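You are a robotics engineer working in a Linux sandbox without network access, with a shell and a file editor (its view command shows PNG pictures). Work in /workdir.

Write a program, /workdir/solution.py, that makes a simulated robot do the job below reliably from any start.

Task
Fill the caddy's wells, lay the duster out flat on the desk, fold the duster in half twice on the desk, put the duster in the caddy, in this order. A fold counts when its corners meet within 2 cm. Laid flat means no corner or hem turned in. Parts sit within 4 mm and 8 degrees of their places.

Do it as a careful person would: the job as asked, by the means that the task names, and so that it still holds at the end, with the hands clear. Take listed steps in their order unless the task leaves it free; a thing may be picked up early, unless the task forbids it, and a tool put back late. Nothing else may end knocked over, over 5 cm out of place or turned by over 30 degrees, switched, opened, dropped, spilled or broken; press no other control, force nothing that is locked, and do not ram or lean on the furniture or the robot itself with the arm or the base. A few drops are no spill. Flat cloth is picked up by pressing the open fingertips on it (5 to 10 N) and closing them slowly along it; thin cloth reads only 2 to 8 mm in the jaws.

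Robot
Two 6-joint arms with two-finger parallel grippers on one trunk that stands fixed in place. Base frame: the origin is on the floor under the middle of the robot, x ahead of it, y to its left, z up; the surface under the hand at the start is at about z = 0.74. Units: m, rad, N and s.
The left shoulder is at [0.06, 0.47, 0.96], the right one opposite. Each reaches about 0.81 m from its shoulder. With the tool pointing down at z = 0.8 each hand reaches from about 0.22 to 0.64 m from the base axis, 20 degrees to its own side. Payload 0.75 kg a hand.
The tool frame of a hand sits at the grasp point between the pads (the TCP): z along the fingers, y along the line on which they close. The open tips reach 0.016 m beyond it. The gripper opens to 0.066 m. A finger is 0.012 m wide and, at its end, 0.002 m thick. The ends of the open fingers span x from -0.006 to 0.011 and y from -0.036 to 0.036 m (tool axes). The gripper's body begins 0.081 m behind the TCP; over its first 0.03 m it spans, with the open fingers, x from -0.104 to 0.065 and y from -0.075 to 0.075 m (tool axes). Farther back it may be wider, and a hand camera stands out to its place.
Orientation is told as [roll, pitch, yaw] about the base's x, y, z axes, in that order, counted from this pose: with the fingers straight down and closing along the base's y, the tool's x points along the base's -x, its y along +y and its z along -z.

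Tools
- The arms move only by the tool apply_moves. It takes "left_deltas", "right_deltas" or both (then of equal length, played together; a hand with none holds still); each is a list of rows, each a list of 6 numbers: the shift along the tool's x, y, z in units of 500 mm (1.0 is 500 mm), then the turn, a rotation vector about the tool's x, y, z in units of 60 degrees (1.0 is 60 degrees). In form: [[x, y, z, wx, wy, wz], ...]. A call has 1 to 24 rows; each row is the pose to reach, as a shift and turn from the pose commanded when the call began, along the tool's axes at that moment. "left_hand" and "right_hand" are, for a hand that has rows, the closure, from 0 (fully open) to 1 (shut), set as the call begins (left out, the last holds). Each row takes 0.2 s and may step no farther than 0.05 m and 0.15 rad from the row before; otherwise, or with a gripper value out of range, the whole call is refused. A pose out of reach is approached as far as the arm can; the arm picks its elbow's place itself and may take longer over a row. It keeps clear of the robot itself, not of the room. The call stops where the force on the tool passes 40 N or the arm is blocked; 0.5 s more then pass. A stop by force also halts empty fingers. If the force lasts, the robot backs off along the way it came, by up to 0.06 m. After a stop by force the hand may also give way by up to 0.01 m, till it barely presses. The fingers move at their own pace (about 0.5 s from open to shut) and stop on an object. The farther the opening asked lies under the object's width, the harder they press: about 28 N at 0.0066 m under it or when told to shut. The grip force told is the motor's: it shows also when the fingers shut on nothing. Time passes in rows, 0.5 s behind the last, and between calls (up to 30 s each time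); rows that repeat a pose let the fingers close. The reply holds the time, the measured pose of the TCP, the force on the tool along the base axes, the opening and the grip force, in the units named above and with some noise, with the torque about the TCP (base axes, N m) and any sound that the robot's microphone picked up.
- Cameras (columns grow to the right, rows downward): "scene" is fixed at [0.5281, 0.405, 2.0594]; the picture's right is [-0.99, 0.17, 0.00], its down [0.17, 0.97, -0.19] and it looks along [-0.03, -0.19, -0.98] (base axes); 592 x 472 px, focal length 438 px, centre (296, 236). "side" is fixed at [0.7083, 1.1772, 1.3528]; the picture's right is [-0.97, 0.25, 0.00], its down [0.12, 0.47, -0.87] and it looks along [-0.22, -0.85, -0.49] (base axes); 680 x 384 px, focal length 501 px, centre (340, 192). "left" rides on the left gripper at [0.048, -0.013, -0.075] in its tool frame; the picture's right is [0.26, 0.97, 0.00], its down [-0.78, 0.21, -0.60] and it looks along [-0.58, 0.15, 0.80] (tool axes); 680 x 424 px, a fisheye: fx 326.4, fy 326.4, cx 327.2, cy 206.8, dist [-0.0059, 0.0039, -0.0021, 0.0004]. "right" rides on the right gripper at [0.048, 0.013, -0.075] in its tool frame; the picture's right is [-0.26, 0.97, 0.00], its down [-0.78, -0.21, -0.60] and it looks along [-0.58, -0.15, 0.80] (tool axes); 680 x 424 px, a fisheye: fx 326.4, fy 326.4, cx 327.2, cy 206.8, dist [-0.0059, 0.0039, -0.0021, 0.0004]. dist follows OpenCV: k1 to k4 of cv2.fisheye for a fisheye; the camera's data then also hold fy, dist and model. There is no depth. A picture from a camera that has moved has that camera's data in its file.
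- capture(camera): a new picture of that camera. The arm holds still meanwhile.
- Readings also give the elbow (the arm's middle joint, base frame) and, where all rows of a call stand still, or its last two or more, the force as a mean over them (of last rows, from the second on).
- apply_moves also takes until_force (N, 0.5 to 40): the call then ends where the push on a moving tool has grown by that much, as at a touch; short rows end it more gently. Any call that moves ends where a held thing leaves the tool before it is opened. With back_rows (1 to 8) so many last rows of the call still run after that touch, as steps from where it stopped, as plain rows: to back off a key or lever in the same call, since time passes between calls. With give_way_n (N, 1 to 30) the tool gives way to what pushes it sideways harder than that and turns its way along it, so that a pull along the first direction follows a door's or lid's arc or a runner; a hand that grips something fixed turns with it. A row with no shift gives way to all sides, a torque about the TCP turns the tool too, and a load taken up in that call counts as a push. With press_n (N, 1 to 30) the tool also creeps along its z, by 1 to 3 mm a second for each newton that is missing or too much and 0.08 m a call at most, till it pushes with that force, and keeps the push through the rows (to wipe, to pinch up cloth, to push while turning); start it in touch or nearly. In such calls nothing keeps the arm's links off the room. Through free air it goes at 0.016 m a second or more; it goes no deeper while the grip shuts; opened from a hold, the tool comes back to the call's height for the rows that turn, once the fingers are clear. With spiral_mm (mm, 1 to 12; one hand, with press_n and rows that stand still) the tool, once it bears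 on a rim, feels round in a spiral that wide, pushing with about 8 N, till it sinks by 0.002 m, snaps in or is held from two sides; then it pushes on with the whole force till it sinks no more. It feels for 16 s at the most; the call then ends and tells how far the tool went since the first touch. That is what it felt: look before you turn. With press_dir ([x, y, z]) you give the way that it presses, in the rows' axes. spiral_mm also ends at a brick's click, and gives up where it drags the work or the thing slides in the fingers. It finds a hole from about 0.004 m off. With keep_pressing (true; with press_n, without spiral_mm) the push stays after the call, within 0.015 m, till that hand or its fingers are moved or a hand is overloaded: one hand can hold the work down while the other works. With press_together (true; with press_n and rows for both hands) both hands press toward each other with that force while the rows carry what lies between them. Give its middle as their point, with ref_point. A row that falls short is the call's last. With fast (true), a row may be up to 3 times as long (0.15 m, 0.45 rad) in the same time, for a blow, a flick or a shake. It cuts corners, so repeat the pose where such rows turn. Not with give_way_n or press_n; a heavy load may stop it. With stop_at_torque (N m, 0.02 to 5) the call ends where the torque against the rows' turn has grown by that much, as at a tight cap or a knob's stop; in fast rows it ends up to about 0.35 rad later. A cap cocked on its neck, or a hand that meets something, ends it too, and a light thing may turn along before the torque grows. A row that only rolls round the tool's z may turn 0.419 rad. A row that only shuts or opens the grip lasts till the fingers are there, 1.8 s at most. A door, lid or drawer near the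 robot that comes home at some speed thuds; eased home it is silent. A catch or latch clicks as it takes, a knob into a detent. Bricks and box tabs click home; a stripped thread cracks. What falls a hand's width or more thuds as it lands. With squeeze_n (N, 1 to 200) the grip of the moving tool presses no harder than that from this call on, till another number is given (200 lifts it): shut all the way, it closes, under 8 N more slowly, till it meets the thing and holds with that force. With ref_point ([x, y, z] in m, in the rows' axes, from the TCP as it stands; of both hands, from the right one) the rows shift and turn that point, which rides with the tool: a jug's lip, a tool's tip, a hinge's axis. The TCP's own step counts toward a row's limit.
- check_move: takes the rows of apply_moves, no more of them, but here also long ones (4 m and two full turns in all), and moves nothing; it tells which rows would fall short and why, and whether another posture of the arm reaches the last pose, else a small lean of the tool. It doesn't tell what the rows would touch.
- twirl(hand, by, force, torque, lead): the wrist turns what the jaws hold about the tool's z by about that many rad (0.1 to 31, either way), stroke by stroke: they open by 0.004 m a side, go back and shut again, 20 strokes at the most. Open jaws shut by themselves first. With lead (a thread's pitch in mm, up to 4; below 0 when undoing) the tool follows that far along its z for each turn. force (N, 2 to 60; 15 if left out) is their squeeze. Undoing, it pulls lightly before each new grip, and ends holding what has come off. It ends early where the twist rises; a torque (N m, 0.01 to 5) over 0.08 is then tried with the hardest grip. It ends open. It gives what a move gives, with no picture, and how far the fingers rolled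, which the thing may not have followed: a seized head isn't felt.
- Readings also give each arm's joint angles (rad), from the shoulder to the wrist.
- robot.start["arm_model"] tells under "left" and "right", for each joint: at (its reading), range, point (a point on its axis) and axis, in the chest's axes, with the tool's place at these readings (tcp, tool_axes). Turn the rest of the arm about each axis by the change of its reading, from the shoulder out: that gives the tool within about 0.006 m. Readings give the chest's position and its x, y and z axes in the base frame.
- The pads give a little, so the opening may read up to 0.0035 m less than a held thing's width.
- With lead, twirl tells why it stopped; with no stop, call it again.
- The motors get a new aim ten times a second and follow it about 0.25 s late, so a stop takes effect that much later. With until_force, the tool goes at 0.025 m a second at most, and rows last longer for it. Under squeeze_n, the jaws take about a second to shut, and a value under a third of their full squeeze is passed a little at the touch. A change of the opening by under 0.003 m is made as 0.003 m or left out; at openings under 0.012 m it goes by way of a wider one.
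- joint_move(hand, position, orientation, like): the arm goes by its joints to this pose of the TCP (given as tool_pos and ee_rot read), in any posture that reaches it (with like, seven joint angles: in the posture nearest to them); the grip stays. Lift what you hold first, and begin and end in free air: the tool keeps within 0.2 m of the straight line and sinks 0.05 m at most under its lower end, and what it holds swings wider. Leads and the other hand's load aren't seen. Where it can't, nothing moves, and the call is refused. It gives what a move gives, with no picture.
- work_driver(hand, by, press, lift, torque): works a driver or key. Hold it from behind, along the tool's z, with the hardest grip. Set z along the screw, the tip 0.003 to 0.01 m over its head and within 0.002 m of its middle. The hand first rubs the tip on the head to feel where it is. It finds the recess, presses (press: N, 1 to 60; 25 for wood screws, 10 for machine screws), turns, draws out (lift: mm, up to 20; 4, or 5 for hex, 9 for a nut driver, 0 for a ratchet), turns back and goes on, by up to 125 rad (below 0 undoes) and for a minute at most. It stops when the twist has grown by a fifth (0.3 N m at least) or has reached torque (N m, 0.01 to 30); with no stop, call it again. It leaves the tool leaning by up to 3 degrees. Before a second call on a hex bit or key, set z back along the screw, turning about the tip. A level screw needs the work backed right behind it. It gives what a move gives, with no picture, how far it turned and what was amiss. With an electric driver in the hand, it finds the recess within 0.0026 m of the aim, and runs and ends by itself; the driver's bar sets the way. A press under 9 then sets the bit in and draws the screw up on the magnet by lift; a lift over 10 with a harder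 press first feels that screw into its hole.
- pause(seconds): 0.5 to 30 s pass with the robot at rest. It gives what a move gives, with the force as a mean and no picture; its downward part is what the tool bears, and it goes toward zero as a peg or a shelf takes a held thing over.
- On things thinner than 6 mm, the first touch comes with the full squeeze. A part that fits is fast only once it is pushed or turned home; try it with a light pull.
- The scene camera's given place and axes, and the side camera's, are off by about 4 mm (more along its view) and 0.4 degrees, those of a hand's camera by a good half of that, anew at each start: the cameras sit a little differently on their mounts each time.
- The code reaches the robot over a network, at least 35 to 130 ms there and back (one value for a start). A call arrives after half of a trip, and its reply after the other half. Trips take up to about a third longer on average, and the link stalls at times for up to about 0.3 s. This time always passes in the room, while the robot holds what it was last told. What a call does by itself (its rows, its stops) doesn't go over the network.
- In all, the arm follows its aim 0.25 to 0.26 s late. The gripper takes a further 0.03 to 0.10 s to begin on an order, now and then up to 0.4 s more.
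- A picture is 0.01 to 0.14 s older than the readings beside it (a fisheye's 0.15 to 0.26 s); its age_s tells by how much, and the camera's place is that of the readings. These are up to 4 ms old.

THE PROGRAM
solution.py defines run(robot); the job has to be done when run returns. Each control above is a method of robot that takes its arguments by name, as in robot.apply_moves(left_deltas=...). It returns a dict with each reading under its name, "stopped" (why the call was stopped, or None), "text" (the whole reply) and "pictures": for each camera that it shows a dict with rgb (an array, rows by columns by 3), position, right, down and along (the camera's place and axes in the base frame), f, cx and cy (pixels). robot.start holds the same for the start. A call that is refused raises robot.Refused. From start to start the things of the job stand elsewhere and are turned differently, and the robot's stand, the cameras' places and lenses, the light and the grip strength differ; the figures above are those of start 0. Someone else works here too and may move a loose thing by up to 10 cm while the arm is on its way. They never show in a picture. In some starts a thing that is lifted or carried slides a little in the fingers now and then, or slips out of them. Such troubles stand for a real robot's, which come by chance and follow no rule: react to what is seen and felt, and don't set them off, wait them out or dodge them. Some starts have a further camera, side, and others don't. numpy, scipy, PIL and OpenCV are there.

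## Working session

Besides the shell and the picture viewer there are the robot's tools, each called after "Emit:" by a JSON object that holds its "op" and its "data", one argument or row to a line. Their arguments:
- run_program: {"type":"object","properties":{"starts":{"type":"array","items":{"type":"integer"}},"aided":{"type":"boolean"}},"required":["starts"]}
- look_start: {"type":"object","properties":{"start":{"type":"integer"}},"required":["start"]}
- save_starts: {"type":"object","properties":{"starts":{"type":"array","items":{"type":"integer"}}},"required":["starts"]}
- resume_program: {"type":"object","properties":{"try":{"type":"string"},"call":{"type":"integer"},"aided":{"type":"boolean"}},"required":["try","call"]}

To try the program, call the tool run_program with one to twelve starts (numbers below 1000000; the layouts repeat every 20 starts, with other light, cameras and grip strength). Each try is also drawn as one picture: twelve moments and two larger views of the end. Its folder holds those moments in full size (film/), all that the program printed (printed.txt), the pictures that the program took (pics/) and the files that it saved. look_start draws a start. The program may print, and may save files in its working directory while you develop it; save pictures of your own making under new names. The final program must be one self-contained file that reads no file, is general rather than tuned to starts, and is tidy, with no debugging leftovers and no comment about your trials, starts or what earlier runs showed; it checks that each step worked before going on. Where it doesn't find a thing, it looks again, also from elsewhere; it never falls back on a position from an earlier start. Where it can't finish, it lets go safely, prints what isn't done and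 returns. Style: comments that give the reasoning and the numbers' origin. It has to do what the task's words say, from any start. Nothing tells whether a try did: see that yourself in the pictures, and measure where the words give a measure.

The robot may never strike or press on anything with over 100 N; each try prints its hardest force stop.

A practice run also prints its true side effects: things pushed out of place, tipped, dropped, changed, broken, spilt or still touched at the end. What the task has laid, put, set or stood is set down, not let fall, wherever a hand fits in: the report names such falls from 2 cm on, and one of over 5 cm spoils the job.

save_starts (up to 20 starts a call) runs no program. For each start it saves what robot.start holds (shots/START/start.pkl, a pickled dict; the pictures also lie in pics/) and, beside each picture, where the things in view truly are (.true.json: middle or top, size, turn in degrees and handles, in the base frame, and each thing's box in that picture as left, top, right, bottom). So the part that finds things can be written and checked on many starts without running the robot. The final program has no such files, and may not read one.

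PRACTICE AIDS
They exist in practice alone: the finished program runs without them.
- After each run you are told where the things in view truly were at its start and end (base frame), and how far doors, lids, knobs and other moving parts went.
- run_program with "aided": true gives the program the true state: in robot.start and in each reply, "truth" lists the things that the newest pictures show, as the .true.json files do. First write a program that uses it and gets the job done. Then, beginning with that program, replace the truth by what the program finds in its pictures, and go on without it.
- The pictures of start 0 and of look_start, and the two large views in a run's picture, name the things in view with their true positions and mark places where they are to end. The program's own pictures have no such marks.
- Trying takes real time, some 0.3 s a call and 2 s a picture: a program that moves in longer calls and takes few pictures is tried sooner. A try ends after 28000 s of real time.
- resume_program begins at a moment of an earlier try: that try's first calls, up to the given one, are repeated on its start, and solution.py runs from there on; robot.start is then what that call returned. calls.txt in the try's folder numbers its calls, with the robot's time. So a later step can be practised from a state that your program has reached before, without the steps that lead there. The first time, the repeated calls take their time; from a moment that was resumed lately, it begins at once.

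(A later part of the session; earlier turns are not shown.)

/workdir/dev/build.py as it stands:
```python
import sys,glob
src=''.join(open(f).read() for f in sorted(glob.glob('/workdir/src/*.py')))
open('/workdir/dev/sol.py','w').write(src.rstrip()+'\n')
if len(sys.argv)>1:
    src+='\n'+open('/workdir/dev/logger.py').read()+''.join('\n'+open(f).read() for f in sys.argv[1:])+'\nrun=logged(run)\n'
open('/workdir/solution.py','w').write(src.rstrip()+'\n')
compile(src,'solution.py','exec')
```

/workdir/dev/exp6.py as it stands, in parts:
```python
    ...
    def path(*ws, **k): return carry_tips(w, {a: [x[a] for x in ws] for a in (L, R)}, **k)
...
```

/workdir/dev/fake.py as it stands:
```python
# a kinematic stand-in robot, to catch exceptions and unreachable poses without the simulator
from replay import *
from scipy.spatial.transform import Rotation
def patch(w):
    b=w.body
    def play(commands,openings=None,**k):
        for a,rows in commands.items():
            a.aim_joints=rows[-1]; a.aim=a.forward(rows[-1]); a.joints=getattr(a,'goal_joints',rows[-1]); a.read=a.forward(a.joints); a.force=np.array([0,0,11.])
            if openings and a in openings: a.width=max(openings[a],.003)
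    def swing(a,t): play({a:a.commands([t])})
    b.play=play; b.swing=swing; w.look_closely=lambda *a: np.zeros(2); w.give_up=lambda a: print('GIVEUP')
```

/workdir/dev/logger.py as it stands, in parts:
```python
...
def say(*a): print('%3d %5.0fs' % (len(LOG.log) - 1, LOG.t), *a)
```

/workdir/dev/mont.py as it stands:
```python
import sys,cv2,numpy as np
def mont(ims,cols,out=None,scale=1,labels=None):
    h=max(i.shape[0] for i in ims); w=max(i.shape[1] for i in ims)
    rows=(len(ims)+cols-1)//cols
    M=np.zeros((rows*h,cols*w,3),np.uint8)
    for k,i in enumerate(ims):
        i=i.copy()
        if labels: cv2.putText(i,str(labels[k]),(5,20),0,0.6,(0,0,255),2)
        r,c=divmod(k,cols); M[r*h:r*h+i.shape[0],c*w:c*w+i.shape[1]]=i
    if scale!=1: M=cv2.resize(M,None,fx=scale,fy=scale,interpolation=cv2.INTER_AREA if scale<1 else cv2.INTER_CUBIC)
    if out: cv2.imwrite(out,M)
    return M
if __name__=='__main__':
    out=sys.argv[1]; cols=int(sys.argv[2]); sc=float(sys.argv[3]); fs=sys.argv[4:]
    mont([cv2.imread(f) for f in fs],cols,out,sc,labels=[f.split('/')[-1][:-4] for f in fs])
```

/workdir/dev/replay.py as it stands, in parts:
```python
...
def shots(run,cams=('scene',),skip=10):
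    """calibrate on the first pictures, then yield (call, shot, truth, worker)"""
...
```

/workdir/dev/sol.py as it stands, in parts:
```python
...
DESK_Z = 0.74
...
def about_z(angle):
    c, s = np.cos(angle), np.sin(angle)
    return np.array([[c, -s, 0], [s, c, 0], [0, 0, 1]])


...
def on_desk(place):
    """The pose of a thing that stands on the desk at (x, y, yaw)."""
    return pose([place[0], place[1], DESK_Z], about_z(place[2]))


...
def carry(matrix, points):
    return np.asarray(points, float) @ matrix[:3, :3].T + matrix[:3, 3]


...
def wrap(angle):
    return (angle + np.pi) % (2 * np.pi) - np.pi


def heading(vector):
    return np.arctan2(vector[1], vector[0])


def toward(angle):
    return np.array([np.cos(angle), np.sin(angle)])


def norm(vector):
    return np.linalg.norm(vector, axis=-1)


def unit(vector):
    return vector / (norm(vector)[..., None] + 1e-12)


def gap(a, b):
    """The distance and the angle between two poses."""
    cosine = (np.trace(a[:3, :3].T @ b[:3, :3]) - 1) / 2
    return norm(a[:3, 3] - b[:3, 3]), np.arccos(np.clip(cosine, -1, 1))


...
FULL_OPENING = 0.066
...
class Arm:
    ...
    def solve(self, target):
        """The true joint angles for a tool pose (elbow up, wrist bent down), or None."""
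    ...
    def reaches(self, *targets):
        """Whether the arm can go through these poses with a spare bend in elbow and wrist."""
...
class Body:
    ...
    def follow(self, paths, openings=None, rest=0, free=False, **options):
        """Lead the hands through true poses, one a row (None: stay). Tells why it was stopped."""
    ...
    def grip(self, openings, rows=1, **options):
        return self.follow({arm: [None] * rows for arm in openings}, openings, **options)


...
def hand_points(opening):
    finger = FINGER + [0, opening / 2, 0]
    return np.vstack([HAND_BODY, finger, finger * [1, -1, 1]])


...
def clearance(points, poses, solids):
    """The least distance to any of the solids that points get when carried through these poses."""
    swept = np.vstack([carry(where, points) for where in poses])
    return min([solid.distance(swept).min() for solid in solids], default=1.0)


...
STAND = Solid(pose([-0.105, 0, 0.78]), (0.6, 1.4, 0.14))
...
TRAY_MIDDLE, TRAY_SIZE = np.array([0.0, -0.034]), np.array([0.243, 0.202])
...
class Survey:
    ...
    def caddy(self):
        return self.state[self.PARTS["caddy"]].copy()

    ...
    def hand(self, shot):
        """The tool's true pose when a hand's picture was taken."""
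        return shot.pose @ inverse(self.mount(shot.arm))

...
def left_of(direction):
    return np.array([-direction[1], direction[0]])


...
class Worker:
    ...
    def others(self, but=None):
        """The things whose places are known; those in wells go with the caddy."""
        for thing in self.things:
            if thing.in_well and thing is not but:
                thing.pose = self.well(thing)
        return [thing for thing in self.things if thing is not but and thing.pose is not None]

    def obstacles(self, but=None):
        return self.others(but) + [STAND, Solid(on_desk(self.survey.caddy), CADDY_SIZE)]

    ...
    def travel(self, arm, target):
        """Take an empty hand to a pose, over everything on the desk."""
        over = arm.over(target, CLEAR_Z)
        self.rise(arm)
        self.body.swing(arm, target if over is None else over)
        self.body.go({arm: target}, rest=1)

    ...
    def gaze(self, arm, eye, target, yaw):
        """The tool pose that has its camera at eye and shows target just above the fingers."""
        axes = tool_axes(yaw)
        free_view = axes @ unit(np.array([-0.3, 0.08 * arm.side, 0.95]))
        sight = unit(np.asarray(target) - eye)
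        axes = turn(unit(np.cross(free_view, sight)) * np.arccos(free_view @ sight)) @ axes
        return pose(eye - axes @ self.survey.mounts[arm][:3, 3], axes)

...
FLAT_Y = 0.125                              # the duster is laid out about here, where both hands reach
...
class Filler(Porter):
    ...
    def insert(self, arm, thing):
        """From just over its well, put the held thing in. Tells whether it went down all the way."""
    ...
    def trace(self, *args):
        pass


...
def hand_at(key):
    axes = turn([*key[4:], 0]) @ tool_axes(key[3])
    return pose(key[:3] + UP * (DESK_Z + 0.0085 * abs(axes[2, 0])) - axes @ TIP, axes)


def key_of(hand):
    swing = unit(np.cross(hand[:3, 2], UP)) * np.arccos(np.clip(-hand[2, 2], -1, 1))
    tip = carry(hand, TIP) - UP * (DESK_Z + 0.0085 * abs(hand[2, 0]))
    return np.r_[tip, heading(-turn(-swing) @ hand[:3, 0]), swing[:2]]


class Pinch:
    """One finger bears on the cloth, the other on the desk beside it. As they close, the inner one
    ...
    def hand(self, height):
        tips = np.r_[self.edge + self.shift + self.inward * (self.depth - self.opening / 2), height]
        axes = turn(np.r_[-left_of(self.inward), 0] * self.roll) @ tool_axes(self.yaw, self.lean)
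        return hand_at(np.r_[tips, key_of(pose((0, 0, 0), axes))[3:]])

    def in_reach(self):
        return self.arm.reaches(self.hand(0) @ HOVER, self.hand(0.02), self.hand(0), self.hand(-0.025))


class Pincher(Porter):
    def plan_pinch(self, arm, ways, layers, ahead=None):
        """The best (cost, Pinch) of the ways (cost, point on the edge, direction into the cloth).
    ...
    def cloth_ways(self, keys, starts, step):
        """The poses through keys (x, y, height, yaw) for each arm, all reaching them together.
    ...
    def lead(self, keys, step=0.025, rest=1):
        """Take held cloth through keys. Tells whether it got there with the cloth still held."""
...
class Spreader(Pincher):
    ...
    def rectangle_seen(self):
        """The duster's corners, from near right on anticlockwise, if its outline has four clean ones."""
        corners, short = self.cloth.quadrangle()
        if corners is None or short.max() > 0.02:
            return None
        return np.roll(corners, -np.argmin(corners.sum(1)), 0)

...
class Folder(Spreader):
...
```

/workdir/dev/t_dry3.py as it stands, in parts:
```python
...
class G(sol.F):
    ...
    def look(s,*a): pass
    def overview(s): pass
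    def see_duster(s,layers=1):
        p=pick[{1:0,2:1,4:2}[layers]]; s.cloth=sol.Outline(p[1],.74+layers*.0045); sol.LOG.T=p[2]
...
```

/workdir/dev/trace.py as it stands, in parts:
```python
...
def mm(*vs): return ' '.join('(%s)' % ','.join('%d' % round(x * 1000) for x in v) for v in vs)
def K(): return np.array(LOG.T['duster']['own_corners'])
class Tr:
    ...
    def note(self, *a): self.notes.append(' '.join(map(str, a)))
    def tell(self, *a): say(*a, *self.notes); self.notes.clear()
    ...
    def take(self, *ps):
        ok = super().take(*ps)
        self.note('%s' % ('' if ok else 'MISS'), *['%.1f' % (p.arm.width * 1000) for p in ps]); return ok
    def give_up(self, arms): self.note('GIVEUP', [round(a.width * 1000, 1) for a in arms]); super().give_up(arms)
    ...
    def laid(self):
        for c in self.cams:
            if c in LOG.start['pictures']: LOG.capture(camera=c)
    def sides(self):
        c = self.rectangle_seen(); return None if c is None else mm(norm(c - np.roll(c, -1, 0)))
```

```bash
cd /workdir && cat > dev/mkres.py <<'E'
# python3 dev/mkres.py RUN exp... : a build that begins with the calibration of that run
import sys,os,subprocess,pickle; sys.path.insert(0,'/workdir/dev')
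run=sys.argv[1]; f=f'/workdir/dev/state_{run}.py'
subprocess.run(['python3','/workdir/dev/build.py'])
if not os.path.exists(f):
    from replay import *
    w=next(shots(run))[3]; s=w.survey
    open(f,'w').write('def resumed(w):\n    s = w.survey; s.state = np.array(%r); s.doubt = np.array(%r)\n    s.mounts = {w.left: np.array(%r), w.right: np.array(%r)}\n    for a in w.body.arms: a.offsets = s.state[s.PARTS[a.name]][:6].copy()\n    return w\n'%(s.state.tolist(),s.doubt.tolist(),s.mounts[w.left].tolist(),s.mounts[w.right].tolist()))
subprocess.run(['python3','/workdir/dev/build.py','dev/trace.py',f]+sys.argv[2:],cwd='/workdir')
E
cat > dev/lib15.py <<'E'
class Ridge(Pinch):
    def __init__(self, arm, point, across, opening, yaw, lean, marks):
        self.arm, self.edge, self.inward, self.yaw, self.lean = arm, point, across, yaw, lean
        self.opening, self.depth, self.roll, self.marks, self.shift = opening, opening / 2, 0.0, marks, np.zeros(2)
class F(Tr, Folder):
    cams = ('side', 'scene')
    def ridge(self, arm, point, across, ahead, opening, marks, lean0=0):
        yaw = heading(left_of(across) * np.sign(left_of(across) @ ahead))
        for lean in np.arange(lean0, .8, .05):
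            p = Ridge(arm, point, across, opening, yaw, lean, marks)
            if p.in_reach(): return p
    def rel(self, fresh=True):
        if fresh: LOG.capture(camera='scene')
        k = K()[self.I]; return mm(*(k - k.mean(0)))
    def drape(self, ps, way, end, roll, high=.17):
        if not self.take(*ps): return False
        arms = [p.arm for p in ps]; starts = {a: key_of(a.pose) for a in arms}; mid = np.mean([s[:2] for s in starts.values()], 0)
        def keys(*marks):
            return {a: [[*(end - way * to_go + left_of(way) * (left_of(way) @ (s[:2] - mid))), h, s[3], *(left_of(way) * r * roll + s[4:] * (len(arms) > 1))] for to_go, h, r in marks] for a, s in starts.items()}
        up = keys((.2, high, 0))
        for a in arms: up[a] = [starts[a] + [0, 0, .03, 0, 0, 0], starts[a] + [0, 0, high, 0, 0, 0]] + up[a]
        if self.lead(up, .025, rest=3):
            self.laid(); self.note('hang', mm(K()[self.I, 2] - DESK_Z), mm((K()[self.I, :2] - np.mean([key_of(a.pose)[:2] for a in arms], 0)) @ way))
            if self.lead(keys((.12, .125, .3), (.04, .05, 1), (0, .018, 1)), .02):
                self.laid(); self.note('held', self.rel(False)); self.slip_out(arms, way, roll); return True
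        self.give_up(arms); return False
    def slip_out(self, arms, way, roll):
        self.body.grip({a: min(a.width + .02, .066) for a in arms})
        k = {a: [np.r_[key_of(a.pose)] + [*(way * d), h, 0, 0, 0] for d, h in ((.04 * np.sin(roll) + .01, .03), (.06 * np.sin(roll) + .01, .08))] for a in arms}
        self.body.follow(self.cloth_ways(k, {a: a.pose for a in arms}, .02))
    def flip(self, at, roll, over=0., aside=0., depth=.032, ahead=1):
        nr, fr, fl, nl = self.rectangle_seen(); edge, goal = fl + at * (nl - fl), fr + at * (nr - fr); way = unit(goal - edge)
        Pinch.DEPTHS[2] = depth; p = self.plan_pinch(self.left, [(0, edge, way)], 2, ahead * (fl - nl))[1]; a = p.arm
        if not self.take(p): return False
        s = key_of(a.pose); end = goal + (over - .018 - depth) * way + aside * left_of(way)
        def key(xy, h, r): return [*xy, h + .009, s[3], *(left_of(way) * r * roll)]
        self.lead({a: [key(s[:2] + g * way, h, 0) for g, h in ((0.008, 0.03), (0.05, 0.09), (0.125, 0.115))] + [key(end - .07 * way, .09, .6)]}, rest=2); self.laid()
        self.lead({a: [key(end - g * way, h, 1) for g, h in ((0.025, 0.05), (0, 0.022), (0, 0.01))]}, .015); self.laid(); self.note('held', self.rel(False))
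        self.slip_out([a], way, roll); return True
    def index(self):
        k = K(); s = np.argsort(k[:, 1]); r, l = s[:2], s[2:]; r = r[np.argsort(k[r, 2])]; l = l[np.argsort(-k[l, 2])]; self.I = [*r, *l]   # L1 L2 L3 L4 for a fold to the right
    def peek(self, corner, yaw=.6):
        self.body.grip({self.left: FULL_OPENING}); self.look(self.left, np.r_[corner, DESK_Z], 0.04, 0.17, yaw, 2)
E
cat > dev/e.py <<'E'
def run(robot):
    w = resumed(F(robot)); w.see_duster(2); w.index(); say(w.I, w.rel(False))
    nr, fr, fl, nl = w.rectangle_seen(); across = unit(nl + fl - nr - fr); at = .75
    p = w.ridge(w.left, (nr + nl) / 2 * (1 - at) + (fr + fl) / 2 * at, across, fr - nr, .06, [.2 * nr + .8 * fr, .2 * nl + .8 * fl])
    ok = w.drape([p], across, np.array([p.edge[0] - .01, FLAT_Y + .01]), .65, .19)
    w.see_duster(4); w.laid(); w.tell('fold2', ok, w.rel(False), w.sides())
E
python3 dev/mkres.py 020_start197 dev/lib15.py dev/e.py
```

```text
(no output)
```

Emit:
{"op": "resume_program", "data": {
  "try": "020_start197",
  "call": 114,
  "aided": true
}}

```text
start 197: the program ran to its end; ended at 173 s after 24 calls; force stops 0; side effects: none; picture: runs/021_start197/film.png
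truly, at the start (base frame, m): caddy middle [0.672, -0.3, 0.76], turned -30.0 degrees; polish bottle middle [0.451, -0.355, 0.797], turned 84.0 degrees; pot brush middle [0.386, -0.222, 0.776], turned 171.0 degrees; pumice block middle [0.361, -0.353, 0.775], turned 14.0 degrees; dry sponge middle [0.325, -0.127, 0.782], turned -92.0 degrees; duster middle [0.38, 0.298, 0.762], its own corners [[0.5, 0.239, 0.757], [0.471, 0.332, 0.743], [0.297, 0.296, 0.744], [0.324, 0.173, 0.757]], 28% lying open; desk top [0.549, 0.04, 0.74], turned 90.0 degrees; caddy top [0.655, -0.329, 0.745], turned -30.0 degrees
truly, at the end (base frame, m): caddy middle [0.672, -0.3, 0.76], turned -30.0 degrees; polish bottle middle [0.451, -0.355, 0.797], turned 84.0 degrees; pot brush middle [0.386, -0.222, 0.776], turned 171.0 degrees; pumice block middle [0.361, -0.353, 0.775], turned 14.0 degrees; dry sponge middle [0.325, -0.127, 0.782], turned -92.0 degrees; duster middle [0.416, 0.068, 0.754], its own corners [[0.519, 0.02, 0.748], [0.49, -0.002, 0.75], [0.489, -0.006, 0.756], [0.491, 0.009, 0.766]], 27% lying open; desk top [0.549, 0.04, 0.74], turned 90.0 degrees; caddy top [0.655, -0.329, 0.745], turned -30.0 degrees
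  1   148s [np.int64(2), np.int64(3), np.int64(0), np.int64(1)] (-9,-158,-3) (-1,-158,6) (8,160,1) (3,157,-3)
 21   173s fold2 True (-8,-11,1) (-6,4,11) (22,15,-7) (-7,-7,-5) None  8.1 hang (61,80,74,60) (1,-15,5,7) held (-8,-12,1) (-6,5,12) (22,14,-7) (-7,-8,-4)
```

```bash
cd /workdir && cat > dev/e.py <<'E'
def run(robot):
    w = resumed(F(robot)); w.see_duster(2); w.index()
    ok = w.flip(.22, .7)
    w.see_duster(4); w.laid(); w.tell('fold2', ok, w.rel(False), w.sides())
E
python3 dev/mkres.py 020_start197 dev/lib15.py dev/e.py
```

```text
(no output)
```

Emit:
{"op": "resume_program", "data": {
  "try": "020_start197",
  "call": 114,
  "aided": true
}}

```text
start 197: the program ran to its end; ended at 171 s after 25 calls; force stops 0; side effects: none; picture: runs/022_start197/film.png
truly, at the start (base frame, m): caddy middle [0.672, -0.3, 0.76], turned -30.0 degrees; polish bottle middle [0.451, -0.355, 0.797], turned 84.0 degrees; pot brush middle [0.386, -0.222, 0.776], turned 171.0 degrees; pumice block middle [0.361, -0.353, 0.775], turned 14.0 degrees; dry sponge middle [0.325, -0.127, 0.782], turned -92.0 degrees; duster middle [0.38, 0.298, 0.762], its own corners [[0.5, 0.239, 0.757], [0.471, 0.332, 0.743], [0.297, 0.296, 0.744], [0.324, 0.173, 0.757]], 28% lying open; desk top [0.549, 0.04, 0.74], turned 90.0 degrees; caddy top [0.655, -0.329, 0.745], turned -30.0 degrees
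truly, at the end (base frame, m): caddy middle [0.672, -0.3, 0.76], turned -30.0 degrees; polish bottle middle [0.451, -0.355, 0.797], turned 84.0 degrees; pot brush middle [0.386, -0.222, 0.776], turned 171.0 degrees; pumice block middle [0.361, -0.353, 0.775], turned 14.0 degrees; dry sponge middle [0.325, -0.127, 0.782], turned -92.0 degrees; duster middle [0.429, 0.064, 0.755], its own corners [[0.48, -0.022, 0.768], [0.471, 0.0, 0.762], [0.491, -0.029, 0.743], [0.5, -0.028, 0.752]], 28% lying open; desk top [0.549, 0.04, 0.74], turned 90.0 degrees; caddy top [0.655, -0.329, 0.745], turned -30.0 degrees
 22   170s fold2 True (5,-9,-13) (14,-8,-4) (-6,-2,12) (-15,20,6) (152,154,155,165)  4.9 held (6,-24,-18) (14,-22,-8) (-9,26,18) (-11,20,8)
```

```bash
cd /workdir && cat > dev/last.py <<'E'
# python3 dev/last.py run n : the last n side and scene pictures, cropped round the cloth
import glob,cv2,sys,json,numpy as np
sys.path.insert(0,'/workdir/dev')
from mont import mont
ims=[];lab=[];n=int(sys.argv[1])
for r in sys.argv[2:]:
  r=sorted(glob.glob(f'/workdir/runs/{r}*'))[-1]
  for cam in ('side','scene'):
    fs=sorted(glob.glob(f'{r}/pics/*{cam}.png'))
    if cam=='scene': fs=[f for k,f in enumerate(fs) if os.path.exists(f'{r}/pics/%03d_side.png'%(int(f.split("/")[-1][:3])-1))] or fs if (os:=__import__('os')) else 0
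    for f in fs[-n:]:
        im=cv2.imread(f); h=cv2.cvtColor(im,cv2.COLOR_BGR2HSV); m=((h[...,0]>18)&(h[...,0]<32)&(h[...,1]>170)&(h[...,2]>50)).astype(np.uint8)
        k,l,st,c=cv2.connectedComponentsWithStats(m); j=1+st[1:,4].argmax() if k>1 else 0; cx,cy=c[j]; R=85 if cam=='side' else 65
        M=np.array([[150/R,0,150-cx*150/R],[0,150/R,130-cy*150/R]]); im=cv2.warpAffine(im,M,(300,260),flags=cv2.INTER_CUBIC)
        ims.append(cv2.convertScaleAbs(im,alpha=min(2,190/np.percentile(im,90)))); lab.append(f.split('/')[-3][:3]+' '+f.split('/')[-1][:3])
mont(ims,min(2*n,6),'/workdir/a.png',1,lab)
E
python3 dev/last.py 3 021 022
```

```text
(no output)
```

View /workdir/a.png

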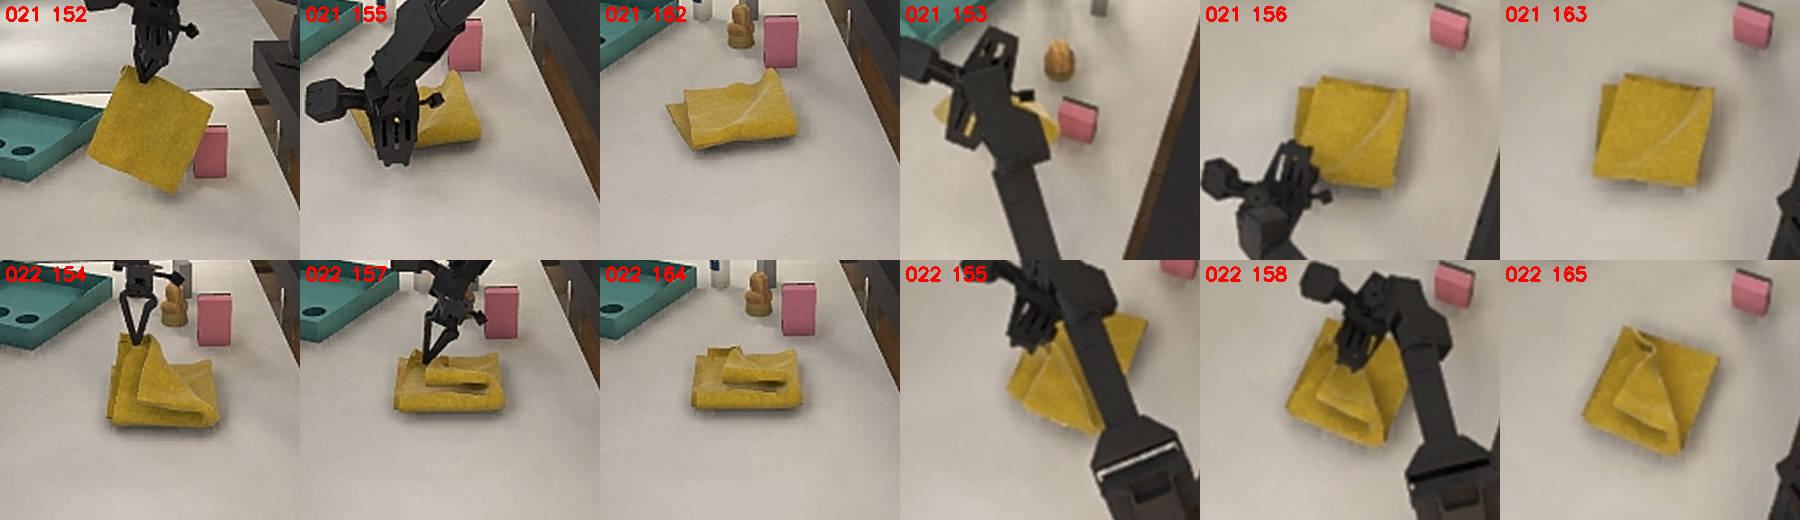

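```bash
cd /workdir && sed -i 's/w.flip(.22, .7)/w.flip(.45, .7)/' dev/e.py && python3 dev/mkres.py 020_start197 dev/lib15.py dev/e.py
```

```text
(no output)
```

Emit:
{"op": "resume_program", "data": {
  "try": "020_start197",
  "call": 114,
  "aided": true
}}

```text
start 197: the program ran to its end; ended at 171 s after 25 calls; force stops 0; side effects: none; picture: runs/023_start197/film.png
truly, at the start (base frame, m): caddy middle [0.672, -0.3, 0.76], turned -30.0 degrees; polish bottle middle [0.451, -0.355, 0.797], turned 84.0 degrees; pot brush middle [0.386, -0.222, 0.776], turned 171.0 degrees; pumice block middle [0.361, -0.353, 0.775], turned 14.0 degrees; dry sponge middle [0.325, -0.127, 0.782], turned -92.0 degrees; duster middle [0.38, 0.298, 0.762], its own corners [[0.5, 0.239, 0.757], [0.471, 0.332, 0.743], [0.297, 0.296, 0.744], [0.324, 0.173, 0.757]], 28% lying open; desk top [0.549, 0.04, 0.74], turned 90.0 degrees; caddy top [0.655, -0.329, 0.745], turned -30.0 degrees
truly, at the end (base frame, m): caddy middle [0.672, -0.3, 0.76], turned -30.0 degrees; polish bottle middle [0.451, -0.355, 0.797], turned 84.0 degrees; pot brush middle [0.386, -0.222, 0.776], turned 171.0 degrees; pumice block middle [0.361, -0.353, 0.775], turned 14.0 degrees; dry sponge middle [0.325, -0.127, 0.782], turned -92.0 degrees; duster middle [0.419, 0.056, 0.753], its own corners [[0.484, -0.026, 0.764], [0.478, 0.001, 0.766], [0.486, -0.032, 0.743], [0.494, -0.032, 0.752]], 28% lying open; desk top [0.549, 0.04, 0.74], turned 90.0 degrees; caddy top [0.655, -0.329, 0.745], turned -30.0 degrees
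 22   170s fold2 True (1,-10,-13) (9,-10,-4) (-2,-4,8) (-8,23,10) (153,160,152,160)  10.0 held (4,-26,-28) (12,-26,-18) (-5,28,32) (-9,24,15)
```

```bash
cd /workdir && python3 dev/last.py 3 023
```

```text
(no output)
```

View /workdir/a.png

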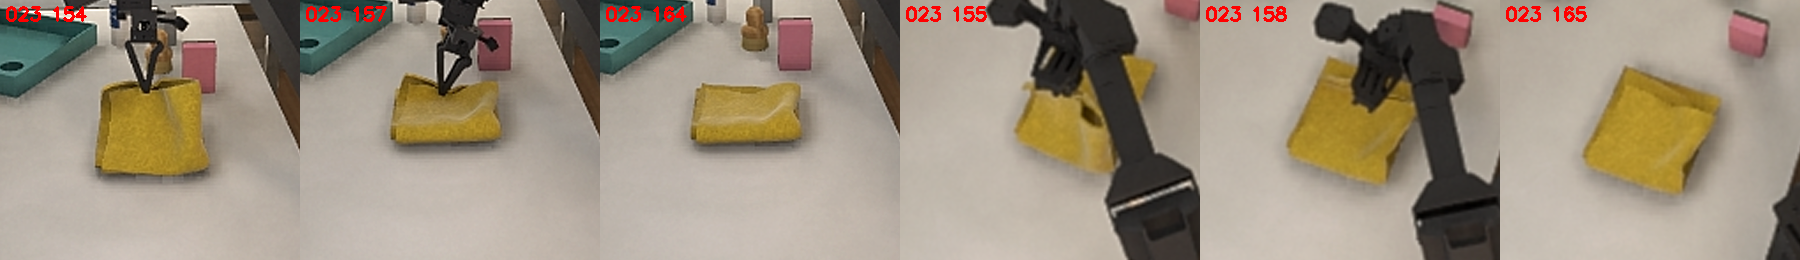

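```bash
cd /workdir && cat > dev/e.py <<'E'
def run(robot):
    w = resumed(F(robot)); w.see_duster(2); w.index()
    ok = w.flip(.5, .7, depth=.018, over=.012)
    w.see_duster(4); w.laid(); w.tell('fold2', ok, w.rel(False), w.sides())
    c = w.rectangle_seen()[1]; w.body.grip({w.left: FULL_OPENING})
    for eye, yaw in (((.0, .02, .14), 0), ((.07, .06, .12), -2.2)):
        v = w.gaze(w.left, np.r_[c, DESK_Z] + eye, np.r_[c + [-.02, .03], DESK_Z], yaw)
        if w.left.reaches(v): w.travel(w.left, v); LOG.capture(camera='left')
E
python3 dev/mkres.py 020_start197 dev/lib15.py dev/e.py
```

```text
(no output)
```

Emit:
{"op": "resume_program", "data": {
  "try": "020_start197",
  "call": 114,
  "aided": true
}}

```text
start 197: the program ran to its end; ended at 175 s after 29 calls; force stops 0; side effects: none; picture: runs/024_start197/film.png
truly, at the start (base frame, m): caddy middle [0.672, -0.3, 0.76], turned -30.0 degrees; polish bottle middle [0.451, -0.355, 0.797], turned 84.0 degrees; pot brush middle [0.386, -0.222, 0.776], turned 171.0 degrees; pumice block middle [0.361, -0.353, 0.775], turned 14.0 degrees; dry sponge middle [0.325, -0.127, 0.782], turned -92.0 degrees; duster middle [0.38, 0.298, 0.762], its own corners [[0.5, 0.239, 0.757], [0.471, 0.332, 0.743], [0.297, 0.296, 0.744], [0.324, 0.173, 0.757]], 28% lying open; desk top [0.549, 0.04, 0.74], turned 90.0 degrees; caddy top [0.655, -0.329, 0.745], turned -30.0 degrees
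truly, at the end (base frame, m): caddy middle [0.672, -0.3, 0.76], turned -30.0 degrees; polish bottle middle [0.451, -0.355, 0.797], turned 84.0 degrees; pot brush middle [0.386, -0.222, 0.776], turned 171.0 degrees; pumice block middle [0.361, -0.353, 0.775], turned 14.0 degrees; dry sponge middle [0.325, -0.127, 0.782], turned -92.0 degrees; duster middle [0.422, 0.041, 0.753], its own corners [[0.495, -0.043, 0.759], [0.492, -0.022, 0.768], [0.482, -0.04, 0.743], [0.491, -0.04, 0.75]], 27% lying open; desk top [0.549, 0.04, 0.74], turned 90.0 degrees; caddy top [0.655, -0.329, 0.745], turned -30.0 degrees
 25   174s fold2 True (-8,-4,-12) (1,-4,-5) (5,-7,4) (2,14,13) (159,165,158,142)  5.5 held (-2,-13,-31) (6,-13,-21) (0,9,30) (-4,17,22)
```

```bash
cd /workdir && python3 dev/last.py 3 024 && python3 - <<'E'
import cv2,glob,numpy as np
a=cv2.imread('a.png'); fs=sorted(glob.glob('runs/024*/pics/*left.png'))[-2:]
b=np.hstack([cv2.convertScaleAbs(cv2.imread(f),alpha=1.3) for f in fs]); b=cv2.copyMakeBorder(b,0,0,0,a.shape[1]-b.shape[1],0)
cv2.imwrite('a.png',np.vstack([a,b]))
E
```

```text
(no output)
```

View /workdir/a.png

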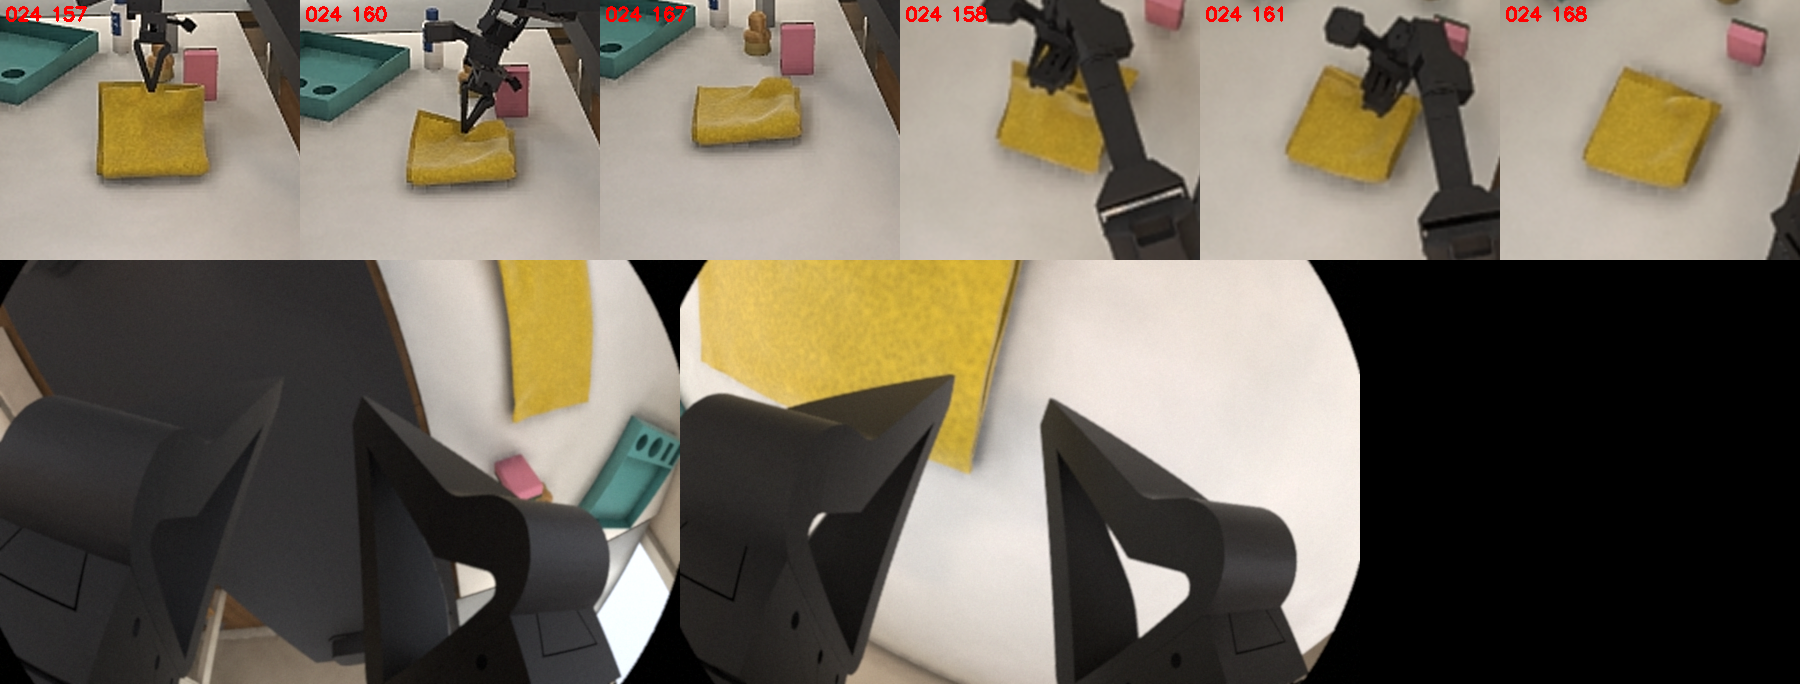

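```bash
cd /workdir && tail -8 runs/024_start197/calls.txt && cat >> dev/lib15.py <<'E'
    def stow2(self, side, depth, roll, at=.5, only_way=None):
        arm, c = self.right, self.rectangle_seen(); a, b = c[side], c[(side + 1) % 4]     # 0 right, 1 far, 2 left, 3 near
        inward = left_of(unit(b - a)); Pinch.DEPTHS[4] = depth
        _, pinch = self.plan_pinch(arm, [(0, a + at * (b - a), inward)], 4)
        best, solids = (np.inf, None), self.others() + [STAND]
        middle = carry(on_desk(self.survey.caddy), [*TRAY_MIDDLE, 0])[:2]
        for way in self.survey.caddy[2] + np.arange(4) * np.pi / 2:
            spin = way - heading(inward); yaw = key_of(pinch.hand(0))[3] + spin
            end = middle + about_z(spin)[:2, :2] @ (pinch.edge + pinch.depth * inward - c.mean(0))
            keys = [[*(end + toward(way) * along), height, yaw, *(-left_of(toward(way)) * roll * r)]
                    for along, height, r in ((0.14, 0.19, 0), (0.13, 0.14, 0), (0.08, 0.1, .3), (0.02, 0.05, 1), (0, 0.025, 1))]
            start = hand_at(np.r_[keys[0]])
            ways = self.cloth_ways({arm: keys}, {arm: start}, 0.02)
            if ways:
                room = clearance(hand_points(0.04), ways[arm][3:], solids); last = ways[arm][-1]
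                cost = gap(last, hand_at(np.r_[keys[-1]]))[1] + 0.3 * np.arccos(-ways[arm][2][2, 2]) + max(0.03 - room, 0) * 40 + 0.1 * arm.solve(last)[5] ** 2
                if room > 0.008 and cost < best[0] and abs(wrap(yaw - heading(end - arm.shoulder[:2]))) < 2.6: best = cost, (keys, way)
        keys, way = best[1]; self.note('way %d' % np.degrees(wrap(way)))
        if not self.take(pinch): return False
        self.laid(); self.note('pinched', self.rel(False))
        x, y, _, yaw = key_of(arm.pose)[:4]; inw = 0.05 * pinch.inward
        if self.lead({arm: [[x, y, 0.03, yaw], [*([x, y] + inw), 0.12, yaw], [*([x, y] + inw), .29, yaw], [*keys[0][:2], .29, keys[0][3]], keys[0]]}, 0.03, rest=3):
            self.laid(); self.note('hang', self.rel(False))
            if self.lead({arm: keys[1:]}, 0.015):
                self.laid(); self.slip_out([arm], -toward(way), roll); return True
        self.give_up([arm]); return False
    def pairs(self):
        k = K()[self.I, :2]; return 'pairs ' + mm([norm(k[a] - k[b]) for a, b in ((0, 1), (1, 2), (2, 3), (3, 0), (0, 2), (1, 3))])
E
cat > dev/e.py <<'E'
def run(robot):
    w = resumed(F(robot)); w.see_duster(4); w.I = [2, 3, 0, 1]; say(w.pairs())
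    ok = w.stow2(3, .03, .35)
    w.overview(); w.laid(); w.tell('stow', ok, w.rel(False), w.pairs(), LOG.T['duster']['top_z'])
E
python3 dev/mkres.py 020_start197 dev/lib15.py dev/e.py
```

```text
136 168.3 s apply_moves
137 169.8 s apply_moves
138 171.2 s apply_moves
139 173.5 s joint_move
140 173.5 s capture
141 173.7 s capture
142 173.8 s capture
143 175.3 s apply_moves
```

Emit:
{"op": "resume_program", "data": {
  "try": "024_start197",
  "call": 140,
  "aided": true
}}

```text
start 197: the program ran to its end; ended at 174 s after 4 calls; force stops 0; side effects: none; picture: runs/025_start197/film.png
truly, at the start (base frame, m): caddy middle [0.672, -0.3, 0.76], turned -30.0 degrees; polish bottle middle [0.451, -0.355, 0.797], turned 84.0 degrees; pot brush middle [0.386, -0.222, 0.776], turned 171.0 degrees; pumice block middle [0.361, -0.353, 0.775], turned 14.0 degrees; dry sponge middle [0.325, -0.127, 0.782], turned -92.0 degrees; duster middle [0.38, 0.298, 0.762], its own corners [[0.5, 0.239, 0.757], [0.471, 0.332, 0.743], [0.297, 0.296, 0.744], [0.324, 0.173, 0.757]], 28% lying open; desk top [0.549, 0.04, 0.74], turned 90.0 degrees; caddy top [0.655, -0.329, 0.745], turned -30.0 degrees
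truly, at the end (base frame, m): caddy middle [0.672, -0.3, 0.76], turned -30.0 degrees; polish bottle middle [0.451, -0.355, 0.797], turned 84.0 degrees; pot brush middle [0.386, -0.222, 0.776], turned 171.0 degrees; pumice block middle [0.361, -0.353, 0.775], turned 14.0 degrees; dry sponge middle [0.325, -0.127, 0.782], turned -92.0 degrees; duster middle [0.422, 0.041, 0.753], its own corners [[0.495, -0.043, 0.759], [0.492, -0.022, 0.768], [0.482, -0.04, 0.743], [0.491, -0.04, 0.75]], 27% lying open; desk top [0.549, 0.04, 0.74], turned 90.0 degrees; caddy top [0.655, -0.329, 0.745], turned -30.0 degrees
  1   174s pairs (9,5,21,21,13,18)
AttributeError: 'NoneType' object has no attribute 'hand'
 [('run', 2269), ('stow2', 2245)]
```

```bash
cd /workdir; python3 dev/last.py 4 025
```

```text
(no output)
```

View /workdir/a.png

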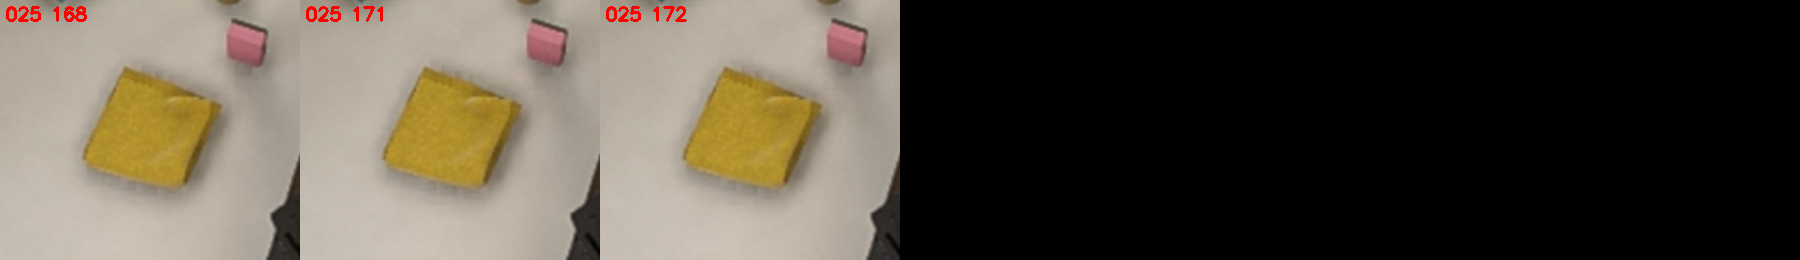

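```bash
cd /workdir/dev && python3 - <<'E'
from fake import *
w0=next(shots('020_start197'))[3]
w=sol.Folder.__new__(sol.Folder); w.__dict__=dict(w0.__dict__)
print(w.survey.desk)
for d in (.03,.042):
  sol.Pinch.DEPTHS[4]=d
  for yaw in (np.pi/2,-np.pi/2):
    for lean in (0,.2,.4):
        p=sol.Pinch(w.right,np.array([.343,.04]),np.array([1.,0]),4,yaw,lean)
        hs=[p.hand(0)@sol.HOVER,p.hand(.02),p.hand(0)]
        print(d,round(yaw,1),lean,p.in_reach(),[round(sol.clearance(sol.hand_points(p.opening),[h],w.obstacles()),3) for h in hs],w.right.solve(hs[2]))
E
```

```text
[0.551 0.045 0.003]
0.03 1.6 0 True [np.float64(0.001), np.float64(0.032), np.float64(0.031)] [ 1.203  0.993  1.063 -0.517  0.978 -0.098]
0.03 1.6 0.2 True [np.float64(-0.0), np.float64(0.03), np.float64(0.029)] [ 1.169  0.867  1.332 -0.562  0.641 -0.043]
0.03 1.6 0.4 False [np.float64(0.002), np.float64(0.03), np.float64(0.029)] [ 1.125  0.794  1.53  -0.679  0.319  0.056]
0.03 -1.6 0 False [np.float64(0.001), np.float64(0.032), np.float64(0.031)] None
0.03 -1.6 0.2 False [np.float64(-0.0), np.float64(0.03), np.float64(0.029)] None
0.03 -1.6 0.4 False [np.float64(0.002), np.float64(0.03), np.float64(0.029)] None
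0.042 1.6 0 True [np.float64(0.023), np.float64(0.047), np.float64(0.047)] [ 1.157  1.017  0.98  -0.371  1.032 -0.24 ]
0.042 1.6 0.2 True [np.float64(0.022), np.float64(0.045), np.float64(0.045)] [ 1.121  0.882  1.264 -0.343  0.687 -0.252]
0.042 1.6 0.4 True [np.float64(0.024), np.float64(0.046), np.float64(0.046)] [ 1.077  0.804  1.47  -0.259  0.363 -0.347]
0.042 -1.6 0 False [np.float64(0.023), np.float64(0.047), np.float64(0.047)] [ 1.153  0.998  1.018 -0.375  1.013  2.906]
0.042 -1.6 0.2 False [np.float64(0.022), np.float64(0.045), np.float64(0.045)] None
0.042 -1.6 0.4 False [np.float64(0.024), np.float64(0.046), np.float64(0.046)] None
```

```bash
cd /workdir && sed -i 's/w.stow2(3, .03, .35)/w.stow2(3, .04, .35)/' dev/e.py && python3 dev/mkres.py 020_start197 dev/lib15.py dev/e.py
```

```text
(no output)
```

Emit:
{"op": "resume_program", "data": {
  "try": "024_start197",
  "call": 140,
  "aided": true
}}

```text
start 197: the program ran to its end; ended at 204 s after 29 calls; force stops 0; side effects: none; picture: runs/026_start197/film.png
truly, at the start (base frame, m): caddy middle [0.672, -0.3, 0.76], turned -30.0 degrees; polish bottle middle [0.451, -0.355, 0.797], turned 84.0 degrees; pot brush middle [0.386, -0.222, 0.776], turned 171.0 degrees; pumice block middle [0.361, -0.353, 0.775], turned 14.0 degrees; dry sponge middle [0.325, -0.127, 0.782], turned -92.0 degrees; duster middle [0.38, 0.298, 0.762], its own corners [[0.5, 0.239, 0.757], [0.471, 0.332, 0.743], [0.297, 0.296, 0.744], [0.324, 0.173, 0.757]], 28% lying open; desk top [0.549, 0.04, 0.74], turned 90.0 degrees; caddy top [0.655, -0.329, 0.745], turned -30.0 degrees
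truly, at the end (base frame, m): caddy middle [0.672, -0.3, 0.76], turned -30.0 degrees; polish bottle middle [0.451, -0.355, 0.797], turned 84.0 degrees; pot brush middle [0.386, -0.222, 0.776], turned 171.0 degrees; pumice block middle [0.361, -0.353, 0.775], turned 14.0 degrees; dry sponge middle [0.325, -0.127, 0.782], turned -92.0 degrees; duster middle [0.675, -0.338, 0.763], its own corners [[0.694, -0.447, 0.753], [0.718, -0.424, 0.765], [0.684, -0.401, 0.748], [0.717, -0.437, 0.75]], 26% lying open; desk top [0.549, 0.04, 0.74], turned 90.0 degrees; caddy top [0.655, -0.329, 0.745], turned -30.0 degrees
  1   174s pairs (9,5,21,21,13,18)
 26   204s stow True (-19,26,-6) (14,-10,-4) (-9,-20,-1) (15,3,11) pairs (49,25,33,41,47,13) 0.791 way -29  9.6 pinched (-6,-4,-12) (3,-4,-4) (4,-6,5) (1,14,12) hang (-25,18,-14) (-7,-1,-12) (-6,-21,7) (37,4,18)
```

```bash
cd /workdir; python3 dev/last.py 4 026
```

```text
(no output)
```

View /workdir/a.png

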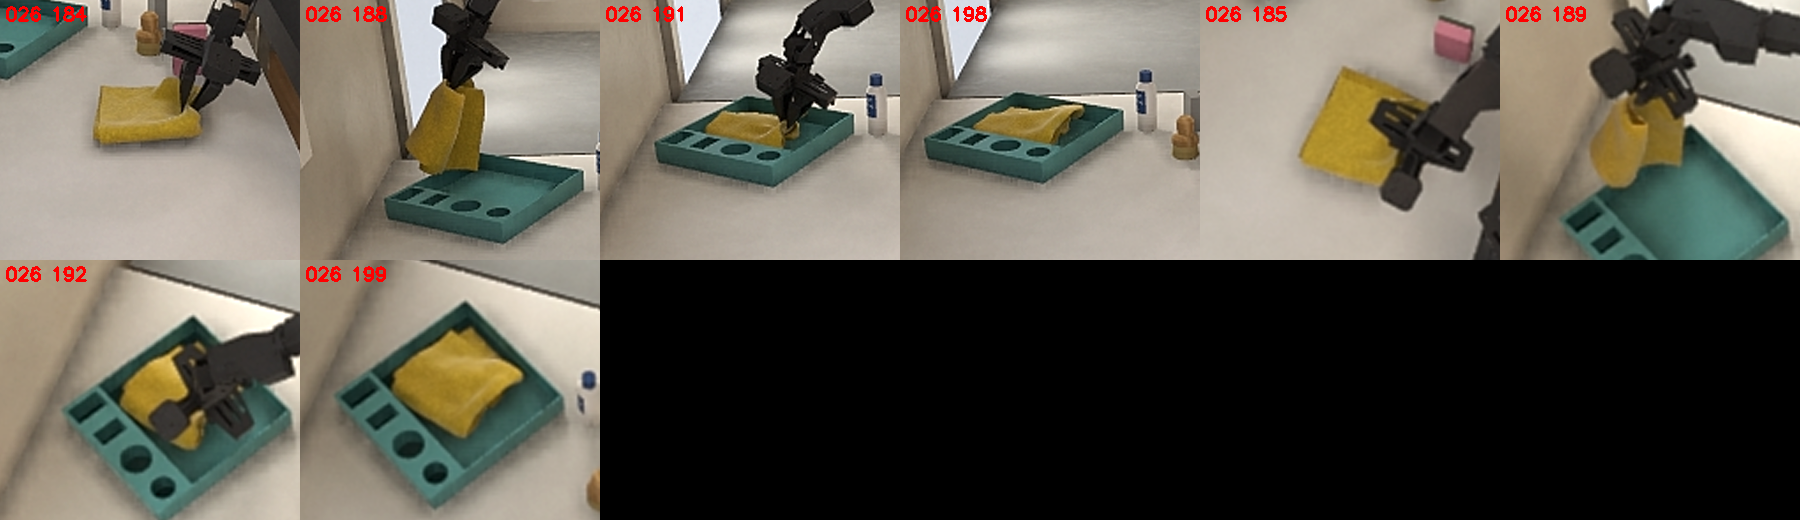

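```bash
cd /workdir && python3 - <<'E'
from dev.ed import *
f='dev/lib15.py'
sub(f,"def stow2(self, side, depth, roll, at=.5, only_way=None):","def stow2(self, side, depth, roll, at=.5, slant=0.):")
sub(f,"inward = left_of(unit(b - a)); Pinch","inward = toward(heading(left_of(b - a)) + slant); Pinch")
sub(f,"for way in self.survey.caddy[2] + np.arange(4) * np.pi / 2:","for way in self.survey.caddy[2] + slant + np.arange(4) * np.pi / 2:")
sub(f,"for along, height, r in ((0.14, 0.19, 0), (0.13, 0.14, 0), (0.08, 0.1, .3), (0.02, 0.05, 1), (0, 0.025, 1))]","for along, height, r in (((0.14, 0.19, 0), (0.13, 0.14, 0), (0.08, 0.1, .3), (0.02, 0.05, 1), (0, 0.025, 1)) if not slant else ((0.17, 0.235, 0), (0.165, 0.19, 0), (0.1, 0.13, .3), (0.025, 0.055, 1), (0, 0.025, 1)))]")
E
sed -i 's/w.stow2(3, .04, .35)/w.stow2(0, .05, .35, 1., np.pi \/ 4)/' dev/e.py && python3 dev/mkres.py 020_start197 dev/lib15.py dev/e.py
```

```text
(no output)
```

Emit:
{"op": "resume_program", "data": {
  "try": "024_start197",
  "call": 140,
  "aided": true
}}

```text
start 197: the program ran to its end; ended at 203 s after 28 calls; force stops 0; side effects: none; picture: runs/027_start197/film.png
truly, at the start (base frame, m): caddy middle [0.672, -0.3, 0.76], turned -30.0 degrees; polish bottle middle [0.451, -0.355, 0.797], turned 84.0 degrees; pot brush middle [0.386, -0.222, 0.776], turned 171.0 degrees; pumice block middle [0.361, -0.353, 0.775], turned 14.0 degrees; dry sponge middle [0.325, -0.127, 0.782], turned -92.0 degrees; duster middle [0.38, 0.298, 0.762], its own corners [[0.5, 0.239, 0.757], [0.471, 0.332, 0.743], [0.297, 0.296, 0.744], [0.324, 0.173, 0.757]], 28% lying open; desk top [0.549, 0.04, 0.74], turned 90.0 degrees; caddy top [0.655, -0.329, 0.745], turned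 -30.0 degrees
truly, at the end (base frame, m): caddy middle [0.672, -0.3, 0.76], turned -30.0 degrees; polish bottle middle [0.451, -0.355, 0.797], turned 84.0 degrees; pot brush middle [0.386, -0.222, 0.776], turned 171.0 degrees; pumice block middle [0.361, -0.353, 0.775], turned 14.0 degrees; dry sponge middle [0.325, -0.127, 0.782], turned -92.0 degrees; duster middle [0.649, -0.314, 0.76], its own corners [[0.685, -0.42, 0.766], [0.691, -0.4, 0.778], [0.67, -0.413, 0.749], [0.68, -0.416, 0.757]], 26% lying open; desk top [0.549, 0.04, 0.74], turned 90.0 degrees; caddy top [0.655, -0.329, 0.745], turned -30.0 degrees
  1   174s pairs (9,5,21,21,13,18)
 25   203s stow True (-11,-1,-14) (-1,-4,-6) (4,-8,3) (9,12,15) pairs (10,6,21,25,17,19) 0.787 way 105  8.1 pinched (-8,-2,-16) (0,0,-4) (3,-3,12) (5,6,8) hang (-5,-2,-16) (0,-2,-3) (-2,-2,12) (6,5,8)
```

```bash
cd /workdir; python3 dev/last.py 4 027
```

```text
(no output)
```

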